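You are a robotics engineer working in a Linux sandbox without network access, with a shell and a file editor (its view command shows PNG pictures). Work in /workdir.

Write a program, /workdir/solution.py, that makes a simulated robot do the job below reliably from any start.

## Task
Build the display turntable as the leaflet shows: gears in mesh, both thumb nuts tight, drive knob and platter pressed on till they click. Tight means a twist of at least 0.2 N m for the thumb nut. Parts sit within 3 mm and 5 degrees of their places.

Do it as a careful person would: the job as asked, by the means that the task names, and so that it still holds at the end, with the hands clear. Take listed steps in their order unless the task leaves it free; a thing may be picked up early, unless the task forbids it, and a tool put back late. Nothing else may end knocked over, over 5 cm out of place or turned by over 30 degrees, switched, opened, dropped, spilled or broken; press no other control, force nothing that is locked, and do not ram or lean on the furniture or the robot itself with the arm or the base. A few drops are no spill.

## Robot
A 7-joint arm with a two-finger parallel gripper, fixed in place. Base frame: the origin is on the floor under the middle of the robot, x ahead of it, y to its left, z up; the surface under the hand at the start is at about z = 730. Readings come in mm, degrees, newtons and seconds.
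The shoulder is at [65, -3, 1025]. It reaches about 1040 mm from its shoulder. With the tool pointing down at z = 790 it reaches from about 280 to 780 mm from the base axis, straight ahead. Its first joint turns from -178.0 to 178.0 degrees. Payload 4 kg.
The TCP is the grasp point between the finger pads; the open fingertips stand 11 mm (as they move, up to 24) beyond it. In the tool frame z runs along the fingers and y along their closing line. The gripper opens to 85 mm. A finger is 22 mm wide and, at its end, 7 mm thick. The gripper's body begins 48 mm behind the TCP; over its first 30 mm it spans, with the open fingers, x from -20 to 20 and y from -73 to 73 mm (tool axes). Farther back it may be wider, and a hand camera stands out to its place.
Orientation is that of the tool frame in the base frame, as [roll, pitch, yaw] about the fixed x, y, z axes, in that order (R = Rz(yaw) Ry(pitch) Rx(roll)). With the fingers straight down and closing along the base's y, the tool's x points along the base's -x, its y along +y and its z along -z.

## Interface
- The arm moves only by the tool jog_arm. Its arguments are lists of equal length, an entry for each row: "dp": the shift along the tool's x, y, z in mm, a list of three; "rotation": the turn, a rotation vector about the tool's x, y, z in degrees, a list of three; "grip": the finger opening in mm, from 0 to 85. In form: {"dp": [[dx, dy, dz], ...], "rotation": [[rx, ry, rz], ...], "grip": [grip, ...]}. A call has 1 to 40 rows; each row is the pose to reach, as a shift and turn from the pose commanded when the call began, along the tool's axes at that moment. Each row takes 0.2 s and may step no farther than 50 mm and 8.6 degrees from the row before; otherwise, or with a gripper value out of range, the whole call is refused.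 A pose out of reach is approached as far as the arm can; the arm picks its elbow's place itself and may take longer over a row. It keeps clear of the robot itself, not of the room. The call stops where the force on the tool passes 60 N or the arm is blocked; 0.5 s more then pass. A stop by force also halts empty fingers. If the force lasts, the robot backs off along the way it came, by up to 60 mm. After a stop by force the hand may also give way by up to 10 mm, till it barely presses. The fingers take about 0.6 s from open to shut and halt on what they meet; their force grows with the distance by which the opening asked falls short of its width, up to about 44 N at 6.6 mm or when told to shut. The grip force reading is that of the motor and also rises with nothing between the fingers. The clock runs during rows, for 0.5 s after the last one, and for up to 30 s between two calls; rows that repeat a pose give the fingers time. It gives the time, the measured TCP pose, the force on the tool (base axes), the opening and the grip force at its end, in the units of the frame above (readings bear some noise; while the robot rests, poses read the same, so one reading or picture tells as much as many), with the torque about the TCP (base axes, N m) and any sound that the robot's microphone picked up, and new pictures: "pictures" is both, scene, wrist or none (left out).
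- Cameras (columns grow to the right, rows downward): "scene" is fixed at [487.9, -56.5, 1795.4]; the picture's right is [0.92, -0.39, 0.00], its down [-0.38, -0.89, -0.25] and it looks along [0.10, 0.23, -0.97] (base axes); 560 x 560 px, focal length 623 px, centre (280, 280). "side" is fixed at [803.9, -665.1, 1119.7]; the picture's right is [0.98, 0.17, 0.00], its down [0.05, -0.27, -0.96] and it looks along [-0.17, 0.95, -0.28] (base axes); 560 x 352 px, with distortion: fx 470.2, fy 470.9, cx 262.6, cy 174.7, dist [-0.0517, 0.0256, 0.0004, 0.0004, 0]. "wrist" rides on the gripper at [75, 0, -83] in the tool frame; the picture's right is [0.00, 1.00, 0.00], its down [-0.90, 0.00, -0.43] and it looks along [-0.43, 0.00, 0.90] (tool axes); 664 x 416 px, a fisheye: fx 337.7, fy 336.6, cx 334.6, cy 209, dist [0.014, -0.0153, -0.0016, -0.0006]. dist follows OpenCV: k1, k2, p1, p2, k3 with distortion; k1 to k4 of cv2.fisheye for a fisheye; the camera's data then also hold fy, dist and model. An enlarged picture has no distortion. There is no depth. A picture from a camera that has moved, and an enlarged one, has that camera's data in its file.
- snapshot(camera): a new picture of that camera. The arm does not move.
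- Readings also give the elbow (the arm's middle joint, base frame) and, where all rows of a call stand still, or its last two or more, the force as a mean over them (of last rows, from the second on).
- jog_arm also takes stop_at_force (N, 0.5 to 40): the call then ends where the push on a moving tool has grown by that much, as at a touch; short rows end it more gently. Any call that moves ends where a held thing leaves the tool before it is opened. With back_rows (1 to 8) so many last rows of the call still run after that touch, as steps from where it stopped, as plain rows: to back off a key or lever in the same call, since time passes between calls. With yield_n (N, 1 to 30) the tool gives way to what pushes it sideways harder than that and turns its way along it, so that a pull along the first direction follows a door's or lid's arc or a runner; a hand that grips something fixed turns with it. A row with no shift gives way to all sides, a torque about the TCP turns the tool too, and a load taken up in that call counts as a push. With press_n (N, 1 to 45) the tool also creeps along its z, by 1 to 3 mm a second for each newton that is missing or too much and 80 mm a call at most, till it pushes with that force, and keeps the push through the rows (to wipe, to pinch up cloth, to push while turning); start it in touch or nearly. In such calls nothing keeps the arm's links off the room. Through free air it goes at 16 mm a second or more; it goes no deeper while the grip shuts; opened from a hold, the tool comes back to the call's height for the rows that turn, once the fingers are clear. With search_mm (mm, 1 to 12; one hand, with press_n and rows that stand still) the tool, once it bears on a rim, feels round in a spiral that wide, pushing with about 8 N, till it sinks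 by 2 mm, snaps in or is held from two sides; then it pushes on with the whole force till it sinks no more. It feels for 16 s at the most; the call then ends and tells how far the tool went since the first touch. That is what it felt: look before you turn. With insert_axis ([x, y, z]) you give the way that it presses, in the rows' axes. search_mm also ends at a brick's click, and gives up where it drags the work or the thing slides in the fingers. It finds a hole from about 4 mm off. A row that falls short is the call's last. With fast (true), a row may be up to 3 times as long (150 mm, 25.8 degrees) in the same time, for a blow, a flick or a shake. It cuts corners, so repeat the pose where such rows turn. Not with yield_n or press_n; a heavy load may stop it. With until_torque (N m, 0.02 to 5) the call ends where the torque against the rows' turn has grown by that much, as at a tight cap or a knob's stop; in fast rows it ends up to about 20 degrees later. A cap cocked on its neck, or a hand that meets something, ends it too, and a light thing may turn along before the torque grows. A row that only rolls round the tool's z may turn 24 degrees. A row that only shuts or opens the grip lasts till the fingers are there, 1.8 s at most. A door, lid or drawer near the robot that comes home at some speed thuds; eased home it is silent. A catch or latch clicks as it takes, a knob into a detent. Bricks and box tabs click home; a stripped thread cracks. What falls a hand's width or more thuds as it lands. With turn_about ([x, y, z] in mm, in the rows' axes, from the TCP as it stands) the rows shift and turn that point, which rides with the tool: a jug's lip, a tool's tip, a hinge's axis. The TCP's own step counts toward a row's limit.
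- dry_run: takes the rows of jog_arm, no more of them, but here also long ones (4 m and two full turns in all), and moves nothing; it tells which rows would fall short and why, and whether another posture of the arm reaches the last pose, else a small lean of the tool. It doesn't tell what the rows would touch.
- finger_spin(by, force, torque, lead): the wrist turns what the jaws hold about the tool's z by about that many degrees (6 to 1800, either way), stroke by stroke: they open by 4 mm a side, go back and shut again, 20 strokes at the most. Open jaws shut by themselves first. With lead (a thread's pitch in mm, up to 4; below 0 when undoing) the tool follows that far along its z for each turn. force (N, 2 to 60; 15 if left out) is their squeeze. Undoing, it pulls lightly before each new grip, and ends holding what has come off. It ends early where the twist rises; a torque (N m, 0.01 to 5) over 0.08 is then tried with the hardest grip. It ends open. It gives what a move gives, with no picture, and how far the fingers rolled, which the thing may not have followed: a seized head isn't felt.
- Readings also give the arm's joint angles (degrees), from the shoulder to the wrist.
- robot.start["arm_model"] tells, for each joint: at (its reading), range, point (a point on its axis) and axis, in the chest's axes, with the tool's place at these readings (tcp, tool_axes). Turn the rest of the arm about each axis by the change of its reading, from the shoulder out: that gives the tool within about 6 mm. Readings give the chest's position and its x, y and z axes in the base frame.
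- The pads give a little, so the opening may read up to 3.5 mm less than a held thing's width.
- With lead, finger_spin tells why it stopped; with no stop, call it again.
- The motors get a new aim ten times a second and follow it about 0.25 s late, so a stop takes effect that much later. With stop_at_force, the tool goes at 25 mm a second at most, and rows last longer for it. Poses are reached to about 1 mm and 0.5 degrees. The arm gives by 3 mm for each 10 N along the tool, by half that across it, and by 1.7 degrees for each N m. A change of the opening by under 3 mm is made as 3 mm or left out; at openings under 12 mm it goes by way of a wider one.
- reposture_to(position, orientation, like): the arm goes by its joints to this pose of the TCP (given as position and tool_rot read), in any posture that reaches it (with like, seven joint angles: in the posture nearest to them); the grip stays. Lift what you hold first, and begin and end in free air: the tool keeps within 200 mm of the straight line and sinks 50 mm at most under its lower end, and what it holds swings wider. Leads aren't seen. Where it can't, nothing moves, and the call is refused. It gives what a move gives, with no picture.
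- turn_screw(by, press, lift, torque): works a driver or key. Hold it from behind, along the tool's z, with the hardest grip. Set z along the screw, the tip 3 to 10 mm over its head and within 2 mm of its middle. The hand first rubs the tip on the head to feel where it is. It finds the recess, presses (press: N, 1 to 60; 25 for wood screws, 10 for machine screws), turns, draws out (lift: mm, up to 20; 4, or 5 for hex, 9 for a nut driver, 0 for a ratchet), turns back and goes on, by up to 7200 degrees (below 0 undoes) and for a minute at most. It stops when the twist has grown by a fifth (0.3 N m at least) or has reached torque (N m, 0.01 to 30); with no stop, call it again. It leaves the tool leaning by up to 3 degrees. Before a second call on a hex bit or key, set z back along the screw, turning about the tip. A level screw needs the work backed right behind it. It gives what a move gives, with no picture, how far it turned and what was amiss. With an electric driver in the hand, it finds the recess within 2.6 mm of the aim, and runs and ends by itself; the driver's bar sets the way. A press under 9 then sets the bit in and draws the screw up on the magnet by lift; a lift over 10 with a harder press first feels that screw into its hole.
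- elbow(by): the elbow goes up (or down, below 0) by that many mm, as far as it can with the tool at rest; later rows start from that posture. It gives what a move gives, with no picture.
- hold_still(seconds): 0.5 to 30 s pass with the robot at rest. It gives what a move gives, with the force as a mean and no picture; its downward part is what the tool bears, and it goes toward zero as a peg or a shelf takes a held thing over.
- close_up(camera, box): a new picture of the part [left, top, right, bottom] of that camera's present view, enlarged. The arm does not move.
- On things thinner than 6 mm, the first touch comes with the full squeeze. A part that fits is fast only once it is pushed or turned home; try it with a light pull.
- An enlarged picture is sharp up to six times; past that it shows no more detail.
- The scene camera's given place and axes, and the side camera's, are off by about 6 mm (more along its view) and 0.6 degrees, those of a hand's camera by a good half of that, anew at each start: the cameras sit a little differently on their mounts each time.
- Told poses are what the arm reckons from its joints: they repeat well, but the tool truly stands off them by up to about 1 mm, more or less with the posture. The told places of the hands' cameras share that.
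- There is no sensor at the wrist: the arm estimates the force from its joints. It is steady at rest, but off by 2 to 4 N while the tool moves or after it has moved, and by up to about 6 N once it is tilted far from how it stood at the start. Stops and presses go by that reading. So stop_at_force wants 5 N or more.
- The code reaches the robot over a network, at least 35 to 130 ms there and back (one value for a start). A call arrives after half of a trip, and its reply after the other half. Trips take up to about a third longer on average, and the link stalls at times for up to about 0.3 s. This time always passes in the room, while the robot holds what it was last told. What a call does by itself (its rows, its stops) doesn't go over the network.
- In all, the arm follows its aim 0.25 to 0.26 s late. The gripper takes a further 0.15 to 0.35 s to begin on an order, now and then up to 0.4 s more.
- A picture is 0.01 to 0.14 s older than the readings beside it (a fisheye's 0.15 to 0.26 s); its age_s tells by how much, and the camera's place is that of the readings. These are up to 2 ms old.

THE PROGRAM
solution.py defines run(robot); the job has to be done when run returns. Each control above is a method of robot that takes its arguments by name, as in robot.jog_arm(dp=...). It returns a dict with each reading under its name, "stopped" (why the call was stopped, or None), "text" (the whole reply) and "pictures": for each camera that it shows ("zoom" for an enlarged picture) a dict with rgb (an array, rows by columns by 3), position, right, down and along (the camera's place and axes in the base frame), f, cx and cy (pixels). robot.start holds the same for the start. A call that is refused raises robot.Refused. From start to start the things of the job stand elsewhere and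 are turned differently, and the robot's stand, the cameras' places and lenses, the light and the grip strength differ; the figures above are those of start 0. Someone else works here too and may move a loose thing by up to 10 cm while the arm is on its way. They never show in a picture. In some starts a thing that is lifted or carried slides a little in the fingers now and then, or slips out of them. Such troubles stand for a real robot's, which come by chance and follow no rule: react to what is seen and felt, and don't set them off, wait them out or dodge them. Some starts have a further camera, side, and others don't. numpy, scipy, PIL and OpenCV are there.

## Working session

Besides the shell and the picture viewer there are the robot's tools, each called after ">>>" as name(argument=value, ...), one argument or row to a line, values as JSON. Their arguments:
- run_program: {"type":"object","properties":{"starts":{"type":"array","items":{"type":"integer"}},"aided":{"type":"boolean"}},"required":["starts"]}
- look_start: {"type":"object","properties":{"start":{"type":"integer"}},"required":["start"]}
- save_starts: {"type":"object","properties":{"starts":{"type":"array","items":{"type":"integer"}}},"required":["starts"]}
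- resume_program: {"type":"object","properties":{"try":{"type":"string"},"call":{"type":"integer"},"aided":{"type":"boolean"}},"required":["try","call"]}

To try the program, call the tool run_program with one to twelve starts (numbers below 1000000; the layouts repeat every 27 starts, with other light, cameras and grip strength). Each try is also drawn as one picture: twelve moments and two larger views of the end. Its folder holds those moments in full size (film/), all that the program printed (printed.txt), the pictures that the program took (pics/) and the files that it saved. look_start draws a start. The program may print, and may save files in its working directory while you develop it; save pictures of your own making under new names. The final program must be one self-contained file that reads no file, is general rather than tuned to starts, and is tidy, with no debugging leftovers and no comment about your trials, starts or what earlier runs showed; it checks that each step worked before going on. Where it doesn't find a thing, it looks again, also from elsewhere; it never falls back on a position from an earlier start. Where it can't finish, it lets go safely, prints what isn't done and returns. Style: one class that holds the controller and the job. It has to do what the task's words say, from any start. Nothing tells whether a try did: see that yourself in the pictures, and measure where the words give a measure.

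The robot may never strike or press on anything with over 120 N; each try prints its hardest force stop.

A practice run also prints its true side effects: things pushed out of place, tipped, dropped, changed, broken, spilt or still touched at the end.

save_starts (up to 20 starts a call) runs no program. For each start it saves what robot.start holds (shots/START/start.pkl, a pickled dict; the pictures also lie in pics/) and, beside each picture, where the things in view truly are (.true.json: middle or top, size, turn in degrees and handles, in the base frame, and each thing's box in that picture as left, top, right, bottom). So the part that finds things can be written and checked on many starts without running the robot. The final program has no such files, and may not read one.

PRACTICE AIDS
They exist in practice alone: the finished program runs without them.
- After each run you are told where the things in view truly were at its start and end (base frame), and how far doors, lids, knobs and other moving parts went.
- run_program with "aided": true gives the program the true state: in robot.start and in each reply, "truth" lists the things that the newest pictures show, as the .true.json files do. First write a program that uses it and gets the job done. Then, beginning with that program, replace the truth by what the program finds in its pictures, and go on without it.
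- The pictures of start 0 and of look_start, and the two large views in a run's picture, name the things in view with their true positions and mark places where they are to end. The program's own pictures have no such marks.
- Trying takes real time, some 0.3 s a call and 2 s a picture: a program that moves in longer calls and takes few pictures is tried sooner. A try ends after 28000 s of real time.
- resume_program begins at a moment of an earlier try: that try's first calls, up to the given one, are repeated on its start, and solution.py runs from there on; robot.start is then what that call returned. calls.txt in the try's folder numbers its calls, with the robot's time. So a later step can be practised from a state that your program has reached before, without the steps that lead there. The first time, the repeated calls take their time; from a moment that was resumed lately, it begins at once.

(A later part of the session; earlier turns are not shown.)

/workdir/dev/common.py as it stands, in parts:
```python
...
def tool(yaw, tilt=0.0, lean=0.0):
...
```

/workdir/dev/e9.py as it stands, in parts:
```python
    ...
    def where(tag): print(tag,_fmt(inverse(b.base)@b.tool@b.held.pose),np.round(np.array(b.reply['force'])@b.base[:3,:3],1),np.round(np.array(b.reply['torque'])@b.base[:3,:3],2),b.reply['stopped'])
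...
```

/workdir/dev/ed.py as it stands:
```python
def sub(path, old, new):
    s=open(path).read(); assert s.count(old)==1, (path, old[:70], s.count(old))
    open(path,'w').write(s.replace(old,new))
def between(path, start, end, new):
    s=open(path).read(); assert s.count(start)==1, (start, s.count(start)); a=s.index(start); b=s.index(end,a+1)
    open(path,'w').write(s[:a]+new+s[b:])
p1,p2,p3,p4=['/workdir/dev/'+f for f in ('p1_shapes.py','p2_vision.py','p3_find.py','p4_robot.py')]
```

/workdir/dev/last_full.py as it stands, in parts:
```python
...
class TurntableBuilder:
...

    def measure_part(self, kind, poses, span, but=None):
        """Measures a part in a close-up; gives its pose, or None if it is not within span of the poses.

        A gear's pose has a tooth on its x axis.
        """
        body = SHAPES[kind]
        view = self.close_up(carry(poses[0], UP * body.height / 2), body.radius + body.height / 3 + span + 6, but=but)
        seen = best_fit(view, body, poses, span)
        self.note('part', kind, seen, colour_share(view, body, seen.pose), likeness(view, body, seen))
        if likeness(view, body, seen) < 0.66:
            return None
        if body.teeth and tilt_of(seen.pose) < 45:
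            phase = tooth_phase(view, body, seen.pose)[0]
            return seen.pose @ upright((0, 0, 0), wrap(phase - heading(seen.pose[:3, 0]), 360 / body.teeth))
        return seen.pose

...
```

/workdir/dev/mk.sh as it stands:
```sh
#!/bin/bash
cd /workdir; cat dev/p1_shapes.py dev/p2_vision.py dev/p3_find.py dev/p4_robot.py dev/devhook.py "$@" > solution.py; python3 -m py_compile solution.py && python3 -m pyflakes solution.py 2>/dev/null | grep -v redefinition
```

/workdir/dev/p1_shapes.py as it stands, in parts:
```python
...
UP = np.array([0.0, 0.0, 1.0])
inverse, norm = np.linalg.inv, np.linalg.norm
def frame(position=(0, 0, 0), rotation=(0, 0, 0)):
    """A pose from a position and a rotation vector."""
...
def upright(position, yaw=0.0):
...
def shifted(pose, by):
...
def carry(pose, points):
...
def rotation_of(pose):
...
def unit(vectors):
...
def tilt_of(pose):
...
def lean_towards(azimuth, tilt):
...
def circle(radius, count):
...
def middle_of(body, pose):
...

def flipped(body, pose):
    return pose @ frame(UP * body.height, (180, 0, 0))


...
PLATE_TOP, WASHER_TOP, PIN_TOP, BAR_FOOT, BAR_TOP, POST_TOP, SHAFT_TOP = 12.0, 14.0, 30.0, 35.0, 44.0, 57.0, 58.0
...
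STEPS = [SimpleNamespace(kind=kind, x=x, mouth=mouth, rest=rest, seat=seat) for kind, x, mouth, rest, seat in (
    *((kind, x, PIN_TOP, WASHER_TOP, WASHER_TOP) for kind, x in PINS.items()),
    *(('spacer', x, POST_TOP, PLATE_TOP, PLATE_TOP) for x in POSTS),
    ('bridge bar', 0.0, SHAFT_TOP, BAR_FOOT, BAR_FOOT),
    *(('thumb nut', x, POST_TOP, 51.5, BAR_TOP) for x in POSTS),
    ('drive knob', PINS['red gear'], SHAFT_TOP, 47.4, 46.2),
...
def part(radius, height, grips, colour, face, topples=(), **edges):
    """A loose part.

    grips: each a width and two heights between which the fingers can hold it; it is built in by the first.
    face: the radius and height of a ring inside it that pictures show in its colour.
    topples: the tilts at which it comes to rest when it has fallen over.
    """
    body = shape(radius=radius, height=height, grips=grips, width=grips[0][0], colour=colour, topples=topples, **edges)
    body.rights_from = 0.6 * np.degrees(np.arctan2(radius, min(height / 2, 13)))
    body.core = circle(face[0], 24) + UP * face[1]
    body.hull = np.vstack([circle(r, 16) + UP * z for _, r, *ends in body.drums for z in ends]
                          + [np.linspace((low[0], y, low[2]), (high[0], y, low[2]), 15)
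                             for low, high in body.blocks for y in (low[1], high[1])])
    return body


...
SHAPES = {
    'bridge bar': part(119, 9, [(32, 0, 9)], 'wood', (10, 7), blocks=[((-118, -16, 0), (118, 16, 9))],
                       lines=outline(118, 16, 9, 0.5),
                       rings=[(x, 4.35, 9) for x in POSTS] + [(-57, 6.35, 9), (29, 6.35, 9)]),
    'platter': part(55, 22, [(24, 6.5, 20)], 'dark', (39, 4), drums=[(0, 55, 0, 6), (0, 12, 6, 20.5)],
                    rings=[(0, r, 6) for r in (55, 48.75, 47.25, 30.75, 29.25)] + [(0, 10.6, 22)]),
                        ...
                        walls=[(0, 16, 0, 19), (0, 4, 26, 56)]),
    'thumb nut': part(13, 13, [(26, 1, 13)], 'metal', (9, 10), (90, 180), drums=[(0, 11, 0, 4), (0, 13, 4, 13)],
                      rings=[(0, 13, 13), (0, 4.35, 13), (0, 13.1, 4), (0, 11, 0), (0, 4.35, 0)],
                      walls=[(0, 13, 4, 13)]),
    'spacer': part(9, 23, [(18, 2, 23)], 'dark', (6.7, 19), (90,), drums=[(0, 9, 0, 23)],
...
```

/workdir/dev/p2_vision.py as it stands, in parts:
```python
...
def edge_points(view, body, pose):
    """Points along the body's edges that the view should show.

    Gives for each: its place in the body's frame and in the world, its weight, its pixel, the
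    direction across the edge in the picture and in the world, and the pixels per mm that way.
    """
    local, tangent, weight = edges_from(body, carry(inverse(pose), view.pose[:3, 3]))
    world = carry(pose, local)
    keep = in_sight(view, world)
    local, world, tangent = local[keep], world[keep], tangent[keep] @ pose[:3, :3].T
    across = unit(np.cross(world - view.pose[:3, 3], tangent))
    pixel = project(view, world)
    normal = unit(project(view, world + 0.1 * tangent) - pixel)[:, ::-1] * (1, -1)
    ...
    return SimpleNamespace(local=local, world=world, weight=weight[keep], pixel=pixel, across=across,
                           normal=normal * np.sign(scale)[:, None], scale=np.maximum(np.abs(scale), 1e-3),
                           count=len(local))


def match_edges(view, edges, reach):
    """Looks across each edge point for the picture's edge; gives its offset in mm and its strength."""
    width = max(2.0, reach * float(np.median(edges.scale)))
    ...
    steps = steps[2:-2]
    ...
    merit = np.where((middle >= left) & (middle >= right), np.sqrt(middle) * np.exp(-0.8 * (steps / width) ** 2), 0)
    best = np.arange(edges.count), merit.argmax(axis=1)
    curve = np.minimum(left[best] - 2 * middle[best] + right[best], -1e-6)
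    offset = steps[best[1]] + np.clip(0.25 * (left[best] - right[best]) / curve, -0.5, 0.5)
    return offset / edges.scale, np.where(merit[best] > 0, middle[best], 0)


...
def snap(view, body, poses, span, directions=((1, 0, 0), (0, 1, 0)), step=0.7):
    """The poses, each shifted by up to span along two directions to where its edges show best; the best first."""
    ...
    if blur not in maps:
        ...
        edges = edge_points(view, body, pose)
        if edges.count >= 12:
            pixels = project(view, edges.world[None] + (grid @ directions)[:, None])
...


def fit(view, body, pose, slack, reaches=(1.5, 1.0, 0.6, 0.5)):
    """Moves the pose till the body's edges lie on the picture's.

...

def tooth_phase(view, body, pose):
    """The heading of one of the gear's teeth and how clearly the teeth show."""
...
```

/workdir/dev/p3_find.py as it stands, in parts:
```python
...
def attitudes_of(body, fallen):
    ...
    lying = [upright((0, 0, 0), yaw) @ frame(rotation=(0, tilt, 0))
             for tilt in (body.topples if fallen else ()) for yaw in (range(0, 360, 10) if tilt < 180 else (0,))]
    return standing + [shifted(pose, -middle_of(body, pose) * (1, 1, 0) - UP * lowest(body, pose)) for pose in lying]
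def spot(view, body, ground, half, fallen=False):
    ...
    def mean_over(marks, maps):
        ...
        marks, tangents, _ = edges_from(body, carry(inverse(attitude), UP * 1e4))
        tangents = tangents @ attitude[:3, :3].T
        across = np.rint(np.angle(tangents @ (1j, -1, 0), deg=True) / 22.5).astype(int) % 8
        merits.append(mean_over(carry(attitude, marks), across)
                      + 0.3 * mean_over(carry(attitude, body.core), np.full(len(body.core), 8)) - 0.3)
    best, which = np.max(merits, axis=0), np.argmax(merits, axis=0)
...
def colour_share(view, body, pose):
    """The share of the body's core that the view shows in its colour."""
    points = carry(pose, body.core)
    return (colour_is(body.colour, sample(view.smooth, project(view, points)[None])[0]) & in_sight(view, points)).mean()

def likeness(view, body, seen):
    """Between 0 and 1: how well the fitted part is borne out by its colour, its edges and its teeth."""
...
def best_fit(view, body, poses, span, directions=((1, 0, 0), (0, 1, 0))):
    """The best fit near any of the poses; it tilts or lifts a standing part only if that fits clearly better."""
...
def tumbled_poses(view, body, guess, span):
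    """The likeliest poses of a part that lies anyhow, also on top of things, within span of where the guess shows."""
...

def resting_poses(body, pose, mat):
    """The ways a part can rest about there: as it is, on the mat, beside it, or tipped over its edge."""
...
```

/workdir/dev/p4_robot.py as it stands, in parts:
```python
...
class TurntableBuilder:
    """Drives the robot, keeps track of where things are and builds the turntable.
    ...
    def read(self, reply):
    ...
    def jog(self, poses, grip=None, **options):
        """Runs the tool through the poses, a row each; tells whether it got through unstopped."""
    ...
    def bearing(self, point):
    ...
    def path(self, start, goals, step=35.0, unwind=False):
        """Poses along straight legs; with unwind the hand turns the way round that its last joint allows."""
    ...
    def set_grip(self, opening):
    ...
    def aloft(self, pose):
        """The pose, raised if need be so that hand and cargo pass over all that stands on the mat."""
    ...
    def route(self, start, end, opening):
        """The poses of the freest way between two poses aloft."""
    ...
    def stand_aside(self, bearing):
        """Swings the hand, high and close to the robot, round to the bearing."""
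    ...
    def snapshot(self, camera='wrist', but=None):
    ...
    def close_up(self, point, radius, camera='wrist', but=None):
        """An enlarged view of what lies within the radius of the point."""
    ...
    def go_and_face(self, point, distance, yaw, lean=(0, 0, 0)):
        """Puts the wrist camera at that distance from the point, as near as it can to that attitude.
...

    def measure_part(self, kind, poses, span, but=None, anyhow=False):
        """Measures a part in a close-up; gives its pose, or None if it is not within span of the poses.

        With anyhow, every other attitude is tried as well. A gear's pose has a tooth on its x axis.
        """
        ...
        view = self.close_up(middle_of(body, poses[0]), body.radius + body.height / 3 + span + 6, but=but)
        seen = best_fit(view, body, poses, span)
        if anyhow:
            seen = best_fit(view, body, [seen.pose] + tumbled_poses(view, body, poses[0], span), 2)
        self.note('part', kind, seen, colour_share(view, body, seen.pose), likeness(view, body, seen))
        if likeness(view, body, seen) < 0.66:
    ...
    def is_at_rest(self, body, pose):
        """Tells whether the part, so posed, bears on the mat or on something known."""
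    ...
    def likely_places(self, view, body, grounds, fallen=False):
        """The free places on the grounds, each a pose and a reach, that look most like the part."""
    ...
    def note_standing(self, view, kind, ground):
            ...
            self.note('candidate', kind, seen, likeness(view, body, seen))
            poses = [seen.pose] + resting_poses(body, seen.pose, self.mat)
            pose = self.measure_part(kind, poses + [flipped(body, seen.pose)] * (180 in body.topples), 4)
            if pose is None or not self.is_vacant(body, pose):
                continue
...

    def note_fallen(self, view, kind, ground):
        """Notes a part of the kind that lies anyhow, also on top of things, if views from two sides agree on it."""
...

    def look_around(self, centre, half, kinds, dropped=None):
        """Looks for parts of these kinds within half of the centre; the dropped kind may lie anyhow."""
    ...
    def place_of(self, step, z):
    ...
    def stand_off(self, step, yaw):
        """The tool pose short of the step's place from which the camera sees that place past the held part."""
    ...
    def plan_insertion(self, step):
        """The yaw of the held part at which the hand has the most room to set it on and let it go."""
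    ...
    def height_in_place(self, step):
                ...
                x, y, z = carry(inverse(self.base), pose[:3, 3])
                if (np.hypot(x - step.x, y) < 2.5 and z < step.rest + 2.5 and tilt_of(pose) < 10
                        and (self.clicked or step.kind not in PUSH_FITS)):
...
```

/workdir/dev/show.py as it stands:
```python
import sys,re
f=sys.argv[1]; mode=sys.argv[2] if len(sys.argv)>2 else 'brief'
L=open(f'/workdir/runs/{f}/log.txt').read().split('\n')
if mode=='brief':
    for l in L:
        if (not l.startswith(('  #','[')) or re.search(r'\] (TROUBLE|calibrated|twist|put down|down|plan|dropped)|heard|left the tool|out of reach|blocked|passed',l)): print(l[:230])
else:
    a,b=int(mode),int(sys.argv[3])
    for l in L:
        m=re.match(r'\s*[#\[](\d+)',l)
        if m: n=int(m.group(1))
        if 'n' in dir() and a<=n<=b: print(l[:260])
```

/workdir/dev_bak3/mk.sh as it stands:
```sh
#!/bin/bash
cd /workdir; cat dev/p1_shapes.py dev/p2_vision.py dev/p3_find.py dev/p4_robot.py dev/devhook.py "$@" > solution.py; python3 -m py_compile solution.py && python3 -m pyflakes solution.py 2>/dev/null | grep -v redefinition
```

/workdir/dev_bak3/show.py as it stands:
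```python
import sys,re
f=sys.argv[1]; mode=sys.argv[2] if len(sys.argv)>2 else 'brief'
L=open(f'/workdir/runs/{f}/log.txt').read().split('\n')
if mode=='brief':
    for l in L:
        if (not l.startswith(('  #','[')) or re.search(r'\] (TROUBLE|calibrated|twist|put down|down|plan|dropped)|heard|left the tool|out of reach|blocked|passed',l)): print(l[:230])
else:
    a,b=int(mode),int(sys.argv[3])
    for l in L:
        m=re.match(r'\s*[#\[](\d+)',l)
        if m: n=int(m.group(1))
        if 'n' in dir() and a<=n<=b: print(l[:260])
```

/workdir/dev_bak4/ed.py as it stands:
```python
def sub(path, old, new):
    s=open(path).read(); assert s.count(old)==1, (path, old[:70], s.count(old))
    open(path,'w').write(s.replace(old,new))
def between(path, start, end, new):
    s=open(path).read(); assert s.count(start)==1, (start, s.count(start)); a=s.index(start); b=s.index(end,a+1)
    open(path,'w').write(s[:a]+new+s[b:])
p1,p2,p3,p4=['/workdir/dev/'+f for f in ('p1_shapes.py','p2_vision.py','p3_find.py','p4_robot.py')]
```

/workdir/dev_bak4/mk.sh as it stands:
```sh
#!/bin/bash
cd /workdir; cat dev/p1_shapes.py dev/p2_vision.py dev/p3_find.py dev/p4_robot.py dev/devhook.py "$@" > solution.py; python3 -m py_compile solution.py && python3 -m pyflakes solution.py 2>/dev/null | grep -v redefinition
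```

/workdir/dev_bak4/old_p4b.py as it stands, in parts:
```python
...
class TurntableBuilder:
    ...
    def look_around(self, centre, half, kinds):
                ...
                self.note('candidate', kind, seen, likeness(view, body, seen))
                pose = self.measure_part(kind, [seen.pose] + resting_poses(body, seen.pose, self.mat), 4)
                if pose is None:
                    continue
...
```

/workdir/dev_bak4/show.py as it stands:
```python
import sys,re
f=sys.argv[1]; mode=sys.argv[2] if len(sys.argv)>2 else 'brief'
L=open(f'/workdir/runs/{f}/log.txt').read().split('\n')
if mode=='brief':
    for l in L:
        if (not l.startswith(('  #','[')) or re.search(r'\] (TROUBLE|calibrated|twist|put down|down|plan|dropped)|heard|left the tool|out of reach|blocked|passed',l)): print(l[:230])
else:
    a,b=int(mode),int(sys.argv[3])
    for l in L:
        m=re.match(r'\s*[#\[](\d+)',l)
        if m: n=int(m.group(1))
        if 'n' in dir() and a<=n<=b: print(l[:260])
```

View /tmp/m.png

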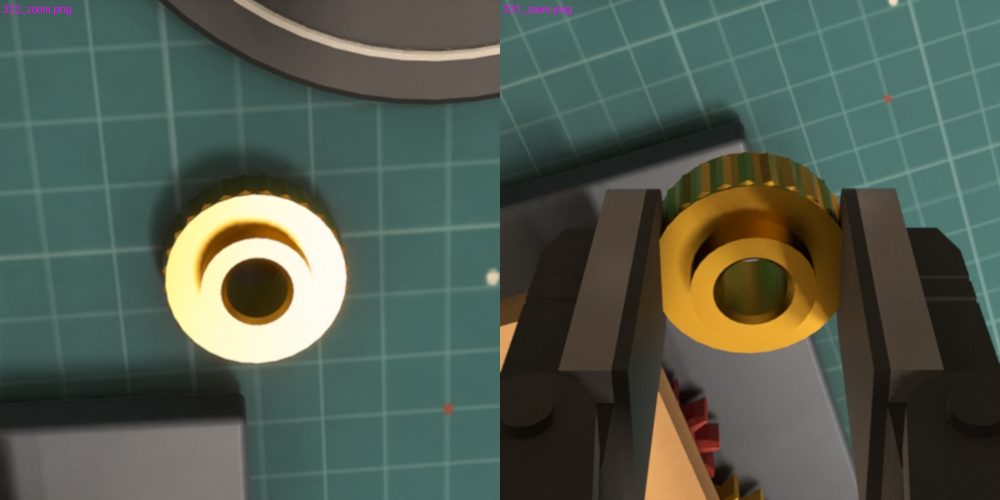

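```bash
cd /workdir; cat > /tmp/e.py <<'EOF'
import sys; sys.path.insert(0,'/workdir/dev')
from ed import *
sub(p1, '''drums=[(0, 11, 0, 4), (0, 13, 4, 13)],
                      rings=[(0, 13, 13), (0, 4.35, 13), (0, 13.1, 4), (0, 11, 0), (0, 4.35, 0)],
                      walls=[(0, 13, 4, 13)]),''', '''drums=[(0, 8, 0, 4), (0, 13, 4, 13)],
                      rings=[(0, 13, 13), (0, 4.35, 13), (0, 13, 4), (0, 8, 0), (0, 5.1, 0)],
                      walls=[(0, 13, 4, 13), (0, 8, 0, 4)]),''')
sub(p1, '''    body.hull = np.vstack(''', '''    body.bulk = np.vstack([circle(0.6 * r, 12) + UP * np.mean(ends) for _, r, *ends in body.drums] or [body.core])
    body.hull = np.vstack(''')
sub(p1, '''def flipped(body, pose):''', '''def core_of(body, pose):
    """Points inside the body, so posed, that pictures from above show in its colour."""
    return carry(pose, body.core if tilt_of(pose) < 45 else body.bulk)


def flipped(body, pose):''')
sub(p3, "mean_over(carry(attitude, body.core), np.full(len(body.core), 8)) - 0.3)", "mean_over(core, np.full(len(core), 8)) - 0.3)")
sub(p3, "        tangents = tangents @ attitude[:3, :3].T\n", "        tangents, core = tangents @ attitude[:3, :3].T, core_of(body, attitude)\n")
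sub(p3, "    points = carry(pose, body.core)\n", "    points = core_of(body, pose)\n")
sub(p3, '''             for tilt in (body.topples if fallen else ()) for yaw in (range(0, 360, 10) if tilt < 180 else (0,))]''',
'''             for tilt in ({*body.topples, 40, 90} if fallen and body.topples else ())
             for yaw in (range(0, 360, 10) if tilt < 180 else (0,))]''')

between(p2, "def fit(view, body, pose", "def tooth_phase", '''def fit(view, body, pose, slack, reaches=(1.5, 1.0, 0.6, 0.5), more_views=()):
    """Moves the pose till the body's edges lie on those of the picture, or of all the pictures.

    slack: how far the pose may be off along and about its own x, y, z axes (0 holds it fixed).
    Gives the pose, its support (the least share of edge points that meet an edge in a view) and those points.
    """
    slack, views = np.asarray(slack, float), (view, *more_views)
    first, change = pose, np.zeros(6)
    for reach in (*reaches, None):
        shown = [edge_points(each, body, pose) for each in views]
        if min(len(each.local) for each in shown) < 20:
            return SimpleNamespace(pose=pose, support=0.0, count=0)
        for each, edges in zip(views, shown):
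            match_edges(each, edges, reach or reaches[-1])
        edges = SimpleNamespace(**{key: np.concatenate([vars(each)[key] for each in shown]) for key in vars(shown[0])})
        weight = edges.weight * np.clip((edges.strength - 1.5) / 4, 0, 1)
        if reach is None:
            break
        across = edges.across @ pose[:3, :3]
        effect = np.hstack([across, np.radians(np.cross(edges.local, across))]) * slack
        softness = np.maximum(reach / 4, 0.35 / edges.scale)
        step = np.zeros(6)
        for _ in range(6):
            trust = weight / (1 + ((edges.offset - effect @ step) / softness) ** 2) / (2 * softness) ** 2
            step = np.linalg.solve(effect.T @ (effect * trust[:, None]) + np.eye(6),
                                   effect.T @ (trust * edges.offset) - change)
        change += step
        pose = first @ frame((change * slack)[:3], (change * slack)[3:])
    support = min(np.average((np.abs(each.offset) < np.maximum(0.25 * len(views), 0.9 / each.scale))
                             & (each.strength > 2.5), weights=each.weight) for each in shown)
    return SimpleNamespace(pose=pose, support=float(support), count=len(weight), local=edges.local, weight=weight,
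                           across=edges.across, found=edges.world + edges.across * edges.offset[:, None])


''')
sub(p2, '''scale=np.maximum(np.abs(scale), 1e-3),
                           count=len(local))''', '''scale=np.maximum(np.abs(scale), 1e-3))''')
sub(p2, '''"""Looks across each edge point for the picture's edge; gives its offset in mm and its strength."""''', '''"""Looks across each edge point for the picture's edge; adds its offset in mm and its strength to the points."""''')
sub(p2, "np.arange(edges.count), merit", "np.arange(len(merit)), merit")
sub(p2, "    return offset / edges.scale, np.where(merit[best] > 0, middle[best], 0)", "    edges.offset, edges.strength = offset / edges.scale, np.where(merit[best] > 0, middle[best], 0)")
sub(p2, "if edges.count >= 12:", "if len(edges.local) >= 12:")

sub(p3, '''def resting_poses(''', '''def fit_tumbled(views, body, guess, span):
    """The best fit, in the last two views, of a part that lies anyhow within span of where the guess shows."""
    view, fits = views[-1], []
    for pose in [best_fit(view, body, [guess], span).pose] + tumbled_poses(view, body, guess, span):
        sight = unit(view.pose[:3, 3] - middle_of(body, pose))
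        for other in views[-2:-1]:
            pose = snap(other, body, [shifted(pose, sight * lift) for lift in range(-40, 41, 2)], 1, step=1.0)[0]
        fits.append(fit(view, body, pose, (3, 3, 3, 4, 4, 1 if body.lines else 0), (2, 1.5, 1, 0.6), views[-2:-1]))
    return max(fits, key=lambda seen: (colour_share(view, body, seen.pose) > 0.4, (seen.support - 0.4) * seen.count))


def resting_poses(''')

sub(p4, "def measure_part(self, kind, poses, span, but=None, anyhow=False):", "def measure_part(self, kind, poses, span, but=None):")
sub(p4, "        With anyhow, every other attitude is tried as well. A gear's pose has a tooth on its x axis.", "        A gear's pose has a tooth on its x axis.")
sub(p4, '''        seen = best_fit(view, body, poses, span)
        if anyhow:
            seen = best_fit(view, body, [seen.pose] + tumbled_poses(view, body, poses[0], span), 2)
''', '''        seen = best_fit(view, body, poses + [flipped(body, poses[0])] * (180 in body.topples), span)
''')
sub(p4, '''            poses = [seen.pose] + resting_poses(body, seen.pose, self.mat)
            pose = self.measure_part(kind, poses + [flipped(body, seen.pose)] * (180 in body.topples), 4)
''', '''            pose = self.measure_part(kind, [seen.pose] + resting_poses(body, seen.pose, self.mat), 4)
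''')
between(p4, "    def note_fallen(", "    def look_around(", '''    def glance(self, body, views, guess):
        """Adds a close-up of a part that lies anyhow about the guess to the views; gives its fit and its likeness."""
        views.append(self.close_up(middle_of(body, guess), body.radius + body.height / 3 + 26))
        seen = fit_tumbled(views, body, guess, 20)
        self.note('glance', len(views), seen, middle_of(body, seen.pose), tilt_of(seen.pose), colour_share(views[-1], body, seen.pose))
        return seen.pose, likeness(views[-1], body, seen)

    def note_fallen(self, view, kind, ground):
        """Notes a part of the kind that lies anyhow, also on top of things, if views from two sides agree on it."""
        body, (centre, half) = SHAPES[kind], ground
        grounds, leads = [ground, (shifted(centre, UP * PLATE_TOP), half)], []
        if norm((centre - self.base)[:2, 3]) < 250:
            grounds += [(self.base @ frame(UP * z), (135, 65)) for z in (26, 46)]
        for guess in islice(self.likely_places(view, body, grounds, True), 5):
            views = []
            leads.append((*self.glance(body, views, guess), views))
        for pose, like, views in sorted(leads, key=lambda lead: -lead[1])[:2]:
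            for turn in (60, -60, 0):
                middle = middle_of(body, pose)
                yaw = self.bearing(middle) + turn
                if like > 0.5 and self.go_and_face(middle, 190, yaw, lean_towards(yaw, 10)):
                    pose, like = self.glance(body, views, pose)
                    if like > 0.66 and self.is_at_rest(body, pose):
                        self.loose.append(SimpleNamespace(kind=kind, pose=pose))
                        return

''')
sub(p4, "if (np.hypot(x - step.x, y) < 2.5 and z < step.rest + 2.5 and tilt_of(pose) < 10", "if (np.hypot(x - step.x, y) < 2.5 and step.seat - 2.5 < z < step.rest + 2.5 and tilt_of(pose) < 10")
EOF
python3 /tmp/e.py; grep -n "count" dev/p[234]*.py | grep -v "count = \|count)" | cut -c1-170; cat dev/t8.py; cat dev/lib.py
```

```text
dev/p2_vision.py:70:        pieces.append((start + along * run, np.tile(unit(run), (count, 1)), weight))
dev/p2_vision.py:157:            return SimpleNamespace(pose=pose, support=0.0, count=0)
dev/p2_vision.py:176:    return SimpleNamespace(pose=pose, support=float(support), count=len(weight), local=edges.local, weight=weight,
dev/p4_robot.py:84:            for share in np.arange(1, count + 1) / count:
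import sys,re; sys.path.insert(0,'dev')
from lib import *
def corr(run):
    f=f'/workdir/runs/{run}/log.txt'
    import os
    if not os.path.exists(f): f=f'/workdir/runs/{run}/printed.txt'
    m=re.search(r'calibrated \((\S+) (\S+) (\S+) \|.*?\) \[(\S+), (\S+), (\S+)\]',open(f).read()); v=[float(x) for x in m.groups()]
    return frame(v[:3],v[3:])
ims=[]
for run,kind,c in (('016_start8','white gear',(446,517,762)),('016_start9','white gear',(648,239,748)),('016_start10','yellow gear',(478,226,751))):
    body=SHAPES[kind]; n=0
    for f in sorted(glob.glob(f'/workdir/runs/{run}/pics/*_zoom.png'))[-24:]:
        v=load(f,corr(run)); px=project(v,np.array(c,float))
        if (np.abs(px/v.rgb.shape[1::-1]-0.5)>0.15).any() or colour_share(v,body,upright(np.array(c)-UP*body.height/2))<0.3: continue
        n+=1
        if n>3: break
        t=time.time(); guess=upright(np.array(c)-UP*body.height/2+(5,-4,-8))
        poses=tumbled_poses(v,body,guess,16); seen=best_fit(v,body,poses,2)
        print(run,f[-12:],np.round(middle_of(body,seen.pose)-c,1),round(tilt_of(seen.pose)),round(seen.support,2),seen.count,round(likeness(v,body,seen),2),round(time.time()-t,1),[round(tilt_of(p)) for p in poses])
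        ims.append(overlay(v,[(body,seen.pose)]))
sheet(ims,'/tmp/m.png',3,400)
import json,glob,pickle,sys,time
import numpy as np
_src=''.join(open(f'/workdir/dev/{f}').read() for f in ('p1_shapes.py','p2_vision.py','p3_find.py') if glob.glob(f'/workdir/dev/{f}'))
exec(compile(_src,'lib','exec'))
def start(s): return pickle.load(open(f'/workdir/shots/{s}/start.pkl','rb'))
def truth(s):
    T={}
    for f in glob.glob(f'/workdir/shots/{s}/pics/000_*.true.json'):
        for t in json.load(open(f))['things']: T[(t['name'],tuple(t['centre']))]=t
    return list(T.values())
from PIL import Image
def load(path, corr=np.eye(4)):
    j=json.load(open(path.replace('.png','.json'))); j['rgb']=np.array(Image.open(path).convert('RGB'))
    return make_view(j,corr)
def overlay(v, items, zoom=1):
    im=cv2.resize(v.rgb,None,fx=zoom,fy=zoom,interpolation=cv2.INTER_CUBIC).copy()
    for body,pose in items:
        e=edge_points(v,body,pose)
        for p in e.pixel: cv2.circle(im,tuple(int(round(c*16)) for c in (p+0.5)*zoom-0.5),16,(255,0,255),-1,cv2.LINE_AA,4)
    return im
def sheet(ims,out,cols=3,size=500):
    ims=[cv2.resize(i,(size,int(size*i.shape[0]/i.shape[1])),interpolation=cv2.INTER_AREA) for i in ims]
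    h=max(i.shape[0] for i in ims); M=np.zeros((h*((len(ims)+cols-1)//cols),size*cols,3),np.uint8)
    for k,i in enumerate(ims): M[k//cols*h:k//cols*h+i.shape[0],k%cols*size:(k%cols+1)*size]=i
    Image.fromarray(M).save(out)
```

```bash
cd /workdir; cat > dev/inject2.py <<'EOF'

_set_on = TurntableBuilder.set_on
_dropped = []
DROP = range(11)
def _index(step): return [s is step for s in STEPS].index(True)
def set_on(self, step):
    i = _index(step)
    rng = np.random.default_rng(int(abs(self.robot.start['joint angles'][1]) * 10) % 1000 * 20 + i)
    if i in DROP and i not in _dropped:
        _dropped.append(i)
        yaw = self.plan_insertion(step)
        start, goal = self.aloft(self.aim), self.aloft(self.stand_off(step, yaw))
        poses = self.path(self.aim, [start], 15) + self.route(start, goal, self.held.width) + [goal] * 2
        k = int(rng.integers(1, len(poses)))
        poses = (poses + [goal] * 3)[:k + 3]
        if len(poses) > 30:
            self.jog(poses[:-20]); poses = poses[-20:]
        rows = [inverse(self.aim) @ pose for pose in poses]
        self.read(self.robot.jog_arm(dp=[r[:3, 3].tolist() for r in rows], rotation=[rotation_of(r).tolist() for r in rows],
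                                     grip=[0.0] * (len(rows) - 3) + [self.held.width + 16] * 3))
        self.aim = self.tool.copy() if self.reply['stopped'] else poses[-1]
        self.note('dropped', step.kind, self.tool @ self.held.pose, k)
        self.set_grip(self.held.width + 16)
        self.robot.snapshot(camera='wrist'); self.truth_note(step.kind)
        self.set_grip(0)
    _set_on(self, step)
TurntableBuilder.set_on = set_on
def truth_note(self, kind, near=None):
    for t in self.robot.truth or []:
        if t['name'] == kind and (near is None or norm(np.array(t['centre'][:2]) - near[:2]) < 60):
            self.note('   truth', kind, t['centre'], 'tilt', t.get('tilt'), 'on base', np.round(carry(inverse(self.base), t['centre'])))
TurntableBuilder.truth_note = truth_note
_approach = TurntableBuilder.approach
def approach(self, thing, plan):
    result = _approach(self, thing, plan)
    self.truth_note(thing.kind, thing.pose[:3, 3])
    return result
TurntableBuilder.approach = approach
_carry_out = TurntableBuilder.carry_out
def carry_out(self, step):
    try:
        _carry_out(self, step)
    except LookupError as trouble:
        print('HELPED', trouble); self.note('TROUBLE HELPED', trouble)
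        self.stand_aside(-40); self.robot.snapshot(camera='scene'); self.truth_note(step.kind)
        body = SHAPES[step.kind]
        known = [middle_of(body, t.pose) for t in self.loose] + [self.place_of(s, s.seat + SHAPES[s.kind].height / 2) for s in self.fitted]
        c = np.array(max((t['centre'] for t in self.robot.truth if t['name'] == step.kind), key=lambda c: min(norm(k - c) for k in known)))
        views, pose = [], upright(c - UP * body.height / 2)
        for turn in (0, 60, -60):
            if self.go_and_face(c, 190, self.bearing(c) + turn):
                pose, like = self.glance(body, views, shifted(pose, c - middle_of(body, pose)))
        self.loose.append(SimpleNamespace(kind=step.kind, pose=pose))
        _carry_out(self, step)
TurntableBuilder.carry_out = carry_out
EOF
sed -i 's/(TROUBLE|calibrated|twist|put down|down|plan|dropped)/(TROUBLE|calibrated|twist|put down|down|plan|dropped|   truth)/' dev/show.py
dev/mk.sh dev/inject2.py
```

```text
(no output)
```

>>> run_program(
  starts=[0,2,4,6],
  aided=true,
)

```text
start 0: the program ran to its end; ended at 1194 s after 490 calls; force stops 0; side effects: none; picture: runs/024_start0/film.png
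truly, at the start (base frame, mm): turntable base middle [647.0, 270.0, 760.0], turned 150.0 degrees; red gear middle [456.0, 512.0, 754.0], turned 70.0 degrees; yellow gear middle [363.0, 398.0, 742.0], turned -141.0 degrees; white gear middle [487.0, 425.0, 754.0], turned -141.0 degrees; bridge bar middle [527.0, 237.0, 736.0], turned -45.0 degrees; spacer middle [290.0, 426.0, 743.0], turned -159.0 degrees; spacer middle [447.0, 372.0, 743.0], turned 82.0 degrees; model mount middle [721.0, 92.0, 765.0], turned 86.0 degrees; thumb nut middle [414.0, 263.0, 738.0], turned 11.0 degrees; thumb nut middle [641.0, 88.0, 738.0], turned -140.0 degrees; drive knob middle [779.0, 5.0, 742.0], turned -111.0 degrees; platter middle [887.0, 126.0, 743.0], turned 170.0 degrees; yellow lead middle [227.0, 587.0, 732.0]; yellow plug middle [328.0, 660.0, 736.0], turned -45.0 degrees; yellow plug middle [299.0, 688.0, 736.0], turned -45.0 degrees; blue lead middle [152.0, 661.0, 732.0]
truly, at the end (base frame, mm): turntable base middle [647.0, 270.0, 760.0], turned 150.0 degrees; red gear middle [696.0, 242.0, 768.0], turned -24.0 degrees; yellow gear middle [665.0, 260.0, 756.0], turned -113.0 degrees; white gear middle [622.0, 285.0, 768.0], turned -149.0 degrees; bridge bar middle [543.0, 266.0, 743.0], turned 150.0 degrees; spacer middle [558.0, 323.0, 755.0], turned -16.0 degrees; spacer middle [736.0, 219.0, 755.0], turned 51.0 degrees; model mount middle [721.0, 92.0, 765.0], turned 86.0 degrees; thumb nut middle [414.0, 263.0, 738.0], turned 11.0 degrees; thumb nut middle [641.0, 88.0, 738.0], turned -140.0 degrees; drive knob middle [779.0, 5.0, 742.0], turned -111.0 degrees; platter middle [887.0, 126.0, 743.0], turned 170.0 degrees; leaflet middle [738.0, 448.0,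 865.0], turned -45.0 degrees
the white gear has slipped out of the fingers; trying again
the yellow gear has slipped out of the fingers; trying again
the red gear has slipped out of the fingers; trying again
the spacer has slipped out of the fingers; trying again
the spacer has slipped out of the fingers; trying again
the fingers have not closed on the spacer; trying again
the fingers have not closed on the spacer; trying again
the fingers have not closed on the spacer; trying again
the fingers have not closed on the spacer; trying again
the bridge bar has slipped out of the fingers; trying again
there is no free grasp on the bridge bar; trying again
there is no free grasp on the bridge bar; trying again
there is no free grasp on the bridge bar; trying again
there is no free grasp on the bridge bar; trying again
there is no free grasp on the bridge bar; trying again
there is no free grasp on the bridge bar; trying again
Stopped: giving up on the bridge bar.
Not done: bridge bar, thumb nut, thumb nut, drive knob, platter, model mount

start 2: the program ran to its end; ended at 692 s after 372 calls; force stops 0; side effects: none; picture: runs/024_start2/film.png
truly, at the start (base frame, mm): turntable base middle [451.0, 238.0, 760.0], turned -42.0 degrees; red gear middle [280.0, 261.0, 754.0], turned 110.0 degrees; yellow gear middle [299.0, 155.0, 742.0], turned 120.0 degrees; white gear middle [278.0, 421.0, 754.0], turned -72.0 degrees; bridge bar middle [408.0, 158.0, 736.0], turned -45.0 degrees; spacer middle [210.0, 360.0, 743.0], turned -171.0 degrees; spacer middle [382.0, 563.0, 743.0], turned 134.0 degrees; model mount middle [754.0, 155.0, 765.0], turned 93.0 degrees; thumb nut middle [513.0, 38.0, 738.0], turned 23.0 degrees; thumb nut middle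 [618.0, -97.0, 736.0], turned 8.0 degrees; drive knob middle [584.0, -1.0, 742.0], turned 101.0 degrees; platter middle [693.0, 58.0, 743.0], turned -119.0 degrees; leaflet middle [597.0, 377.0, 865.0], turned -45.0 degrees
truly, at the end (base frame, mm): turntable base middle [451.0, 238.0, 760.0], turned -42.0 degrees; red gear middle [409.0, 277.0, 768.0], turned 82.0 degrees; yellow gear middle [435.0, 252.0, 756.0], turned 123.0 degrees; white gear middle [472.0, 218.0, 768.0], turned -85.0 degrees; bridge bar middle [412.0, 177.0, 736.0], turned -44.0 degrees; spacer middle [375.0, 308.0, 755.0], turned 118.0 degrees; spacer middle [527.0, 168.0, 755.0], turned 22.0 degrees; model mount middle [754.0, 155.0, 765.0], turned 93.0 degrees; thumb nut middle [605.0, 138.0, 738.0], turned 36.0 degrees; thumb nut middle [618.0, -97.0, 736.0], turned 8.0 degrees; drive knob middle [584.0, -1.0, 742.0], turned 101.0 degrees; platter middle [693.0, 58.0, 743.0], turned -119.0 degrees; leaflet middle [597.0, 377.0, 865.0], turned -45.0 degrees
the white gear has slipped out of the fingers; trying again
the yellow gear has slipped out of the fingers; trying again
the red gear has slipped out of the fingers; trying again
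the red gear has slipped out of the fingers; trying again
the spacer has slipped out of the fingers; trying again
the spacer has slipped out of the fingers; trying again
the bridge bar has slipped out of the fingers; trying again
there is no free grasp on the bridge bar; trying again
there is no free grasp on the bridge bar; trying again
there is no free grasp on the bridge bar; trying again
there is no free grasp on the bridge bar; trying again
there is no free grasp on the bridge bar; trying again
there is no free grasp on the bridge bar; trying again
Stopped: giving up on the bridge bar.
Not done: bridge bar, thumb nut, thumb nut, drive knob, platter, model mount

start 4: the program ran to its end; ended at 1295 s after 499 calls; force stops 0; side effects: none; picture: runs/024_start4/film.png
truly, at the start (base frame, mm): turntable base middle [516.0, 141.0, 760.0], turned -85.0 degrees; red gear middle [436.0, 382.0, 754.0], turned 170.0 degrees; yellow gear middle [377.0, 494.0, 741.0], turned -52.0 degrees; white gear middle [572.0, 405.0, 754.0], turned -67.0 degrees; bridge bar middle [384.0, 172.0, 736.0], turned 79.0 degrees; spacer middle [342.0, 401.0, 743.0], turned 50.0 degrees; spacer middle [486.0, 431.0, 743.0], turned -116.0 degrees; model mount middle [500.0, -167.0, 765.0], turned 159.0 degrees; thumb nut middle [617.0, -192.0, 738.0], turned 152.0 degrees; thumb nut middle [682.0, -142.0, 738.0], turned 156.0 degrees; drive knob middle [406.0, -81.0, 742.0], turned -129.0 degrees; platter middle [510.0, -72.0, 743.0], turned -87.0 degrees; leaflet middle [688.0, 112.0, 865.0], turned -91.0 degrees; yellow lead middle [425.0, 605.0, 732.0]
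truly, at the end (base frame, mm): turntable base middle [516.0, 141.0, 760.0], turned -85.0 degrees; red gear middle [511.0, 198.0, 768.0], turned -142.0 degrees; yellow gear middle [514.0, 162.0, 756.0], turned -54.0 degrees; white gear middle [518.0, 112.0, 768.0], turned -99.0 degrees; bridge bar middle [417.0, 263.0, 744.0], turned 10.0 degrees; spacer middle [525.0, 38.0, 755.0], turned 162.0 degrees; spacer middle [507.0, 244.0, 755.0], turned 160.0 degrees; model mount middle [500.0, -167.0, 765.0], turned 159.0 degrees; thumb nut middle [617.0, -192.0, 738.0], turned 152.0 degrees; thumb nut middle [682.0, -142.0, 738.0], turned 156.0 degrees; drive knob middle [406.0, -81.0, 742.0], turned -129.0 degrees; platter middle [510.0, -72.0, 743.0], turned -87.0 degrees; leaflet middle [688.0, 112.0, 865.0], turned -91.0 degrees
the white gear has slipped out of the fingers; trying again
the yellow gear has slipped out of the fingers; trying again
the red gear has slipped out of the fingers; trying again
the spacer has slipped out of the fingers; trying again
the spacer has slipped out of the fingers; trying again
the bridge bar has slipped out of the fingers; trying again
there is no free grasp on the bridge bar; trying again
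there is no free grasp on the bridge bar; trying again
there is no free grasp on the bridge bar; trying again
there is no free grasp on the bridge bar; trying again
there is no free grasp on the bridge bar; trying again
there is no free grasp on the bridge bar; trying again
Stopped: giving up on the bridge bar.
Not done: bridge bar, thumb nut, thumb nut, drive knob, platter, model mount

start 6: the program ran to its end; ended at 939 s after 369 calls; force stops 0; side effects: none; picture: runs/024_start6/film.png
truly, at the start (base frame, mm): turntable base middle [601.0, 340.0, 760.0], turned -41.0 degrees; red gear middle [323.0, 507.0, 754.0], turned 88.0 degrees; yellow gear middle [490.0, 666.0, 742.0], turned 177.0 degrees; white gear middle [395.0, 444.0, 754.0], turned 77.0 degrees; bridge bar middle [539.0, 256.0, 736.0], turned 130.0 degrees; spacer middle [415.0, 251.0, 743.0], turned 125.0 degrees; spacer middle [387.0, 337.0, 743.0], turned 77.0 degrees; model mount middle [941.0, 225.0, 765.0], turned 49.0 degrees; thumb nut middle [647.0, 133.0, 738.0], turned 74.0 degrees; thumb nut middle [719.0, 6.0, 738.0], turned -14.0 degrees; drive knob middle [773.0, 81.0, 742.0], turned 82.0 degrees; platter middle [747.0, 196.0, 743.0], turned -45.0 degrees; yellow lead middle [227.0, 587.0, 732.0]; yellow plug middle [328.0, 660.0, 736.0], turned -45.0 degrees; yellow plug middle [299.0, 688.0, 736.0], turned -45.0 degrees; blue lead middle [152.0, 661.0, 732.0]
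truly, at the end (base frame, mm): turntable base middle [601.0, 340.0, 760.0], turned -41.0 degrees; red gear middle [557.0, 377.0, 768.0], turned 119.0 degrees; yellow gear middle [584.0, 354.0, 756.0], turned 165.0 degrees; white gear middle [622.0, 321.0, 768.0], turned 84.0 degrees; bridge bar middle [532.0, 240.0, 736.0], turned 135.0 degrees; spacer middle [625.0, 246.0, 740.0], turned -123.0 degrees; spacer middle [523.0, 408.0, 755.0], turned 33.0 degrees; model mount middle [941.0, 225.0, 765.0], turned 49.0 degrees; thumb nut middle [647.0, 133.0, 738.0], turned 74.0 degrees; thumb nut middle [719.0, 6.0, 738.0], turned -14.0 degrees; drive knob middle [773.0, 81.0, 742.0], turned 82.0 degrees; platter middle [747.0, 196.0, 743.0], turned -45.0 degrees; leaflet middle [726.0, 461.0, 865.0], turned -45.0 degrees
the white gear has slipped out of the fingers; trying again
the yellow gear has slipped out of the fingers; trying again
the red gear has slipped out of the fingers; trying again
the spacer has slipped out of the fingers; trying again
the spacer has slipped out of the fingers; trying again
there is no free grasp on the spacer; trying again
there is no free grasp on the spacer; trying again
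there is no free grasp on the spacer; trying again
there is no free grasp on the spacer; trying again
there is no free grasp on the spacer; trying again
there is no free grasp on the spacer; trying again
Stopped: giving up on the spacer.
Not done: spacer, bridge bar, thumb nut, thumb nut, drive knob, platter, model mount
```

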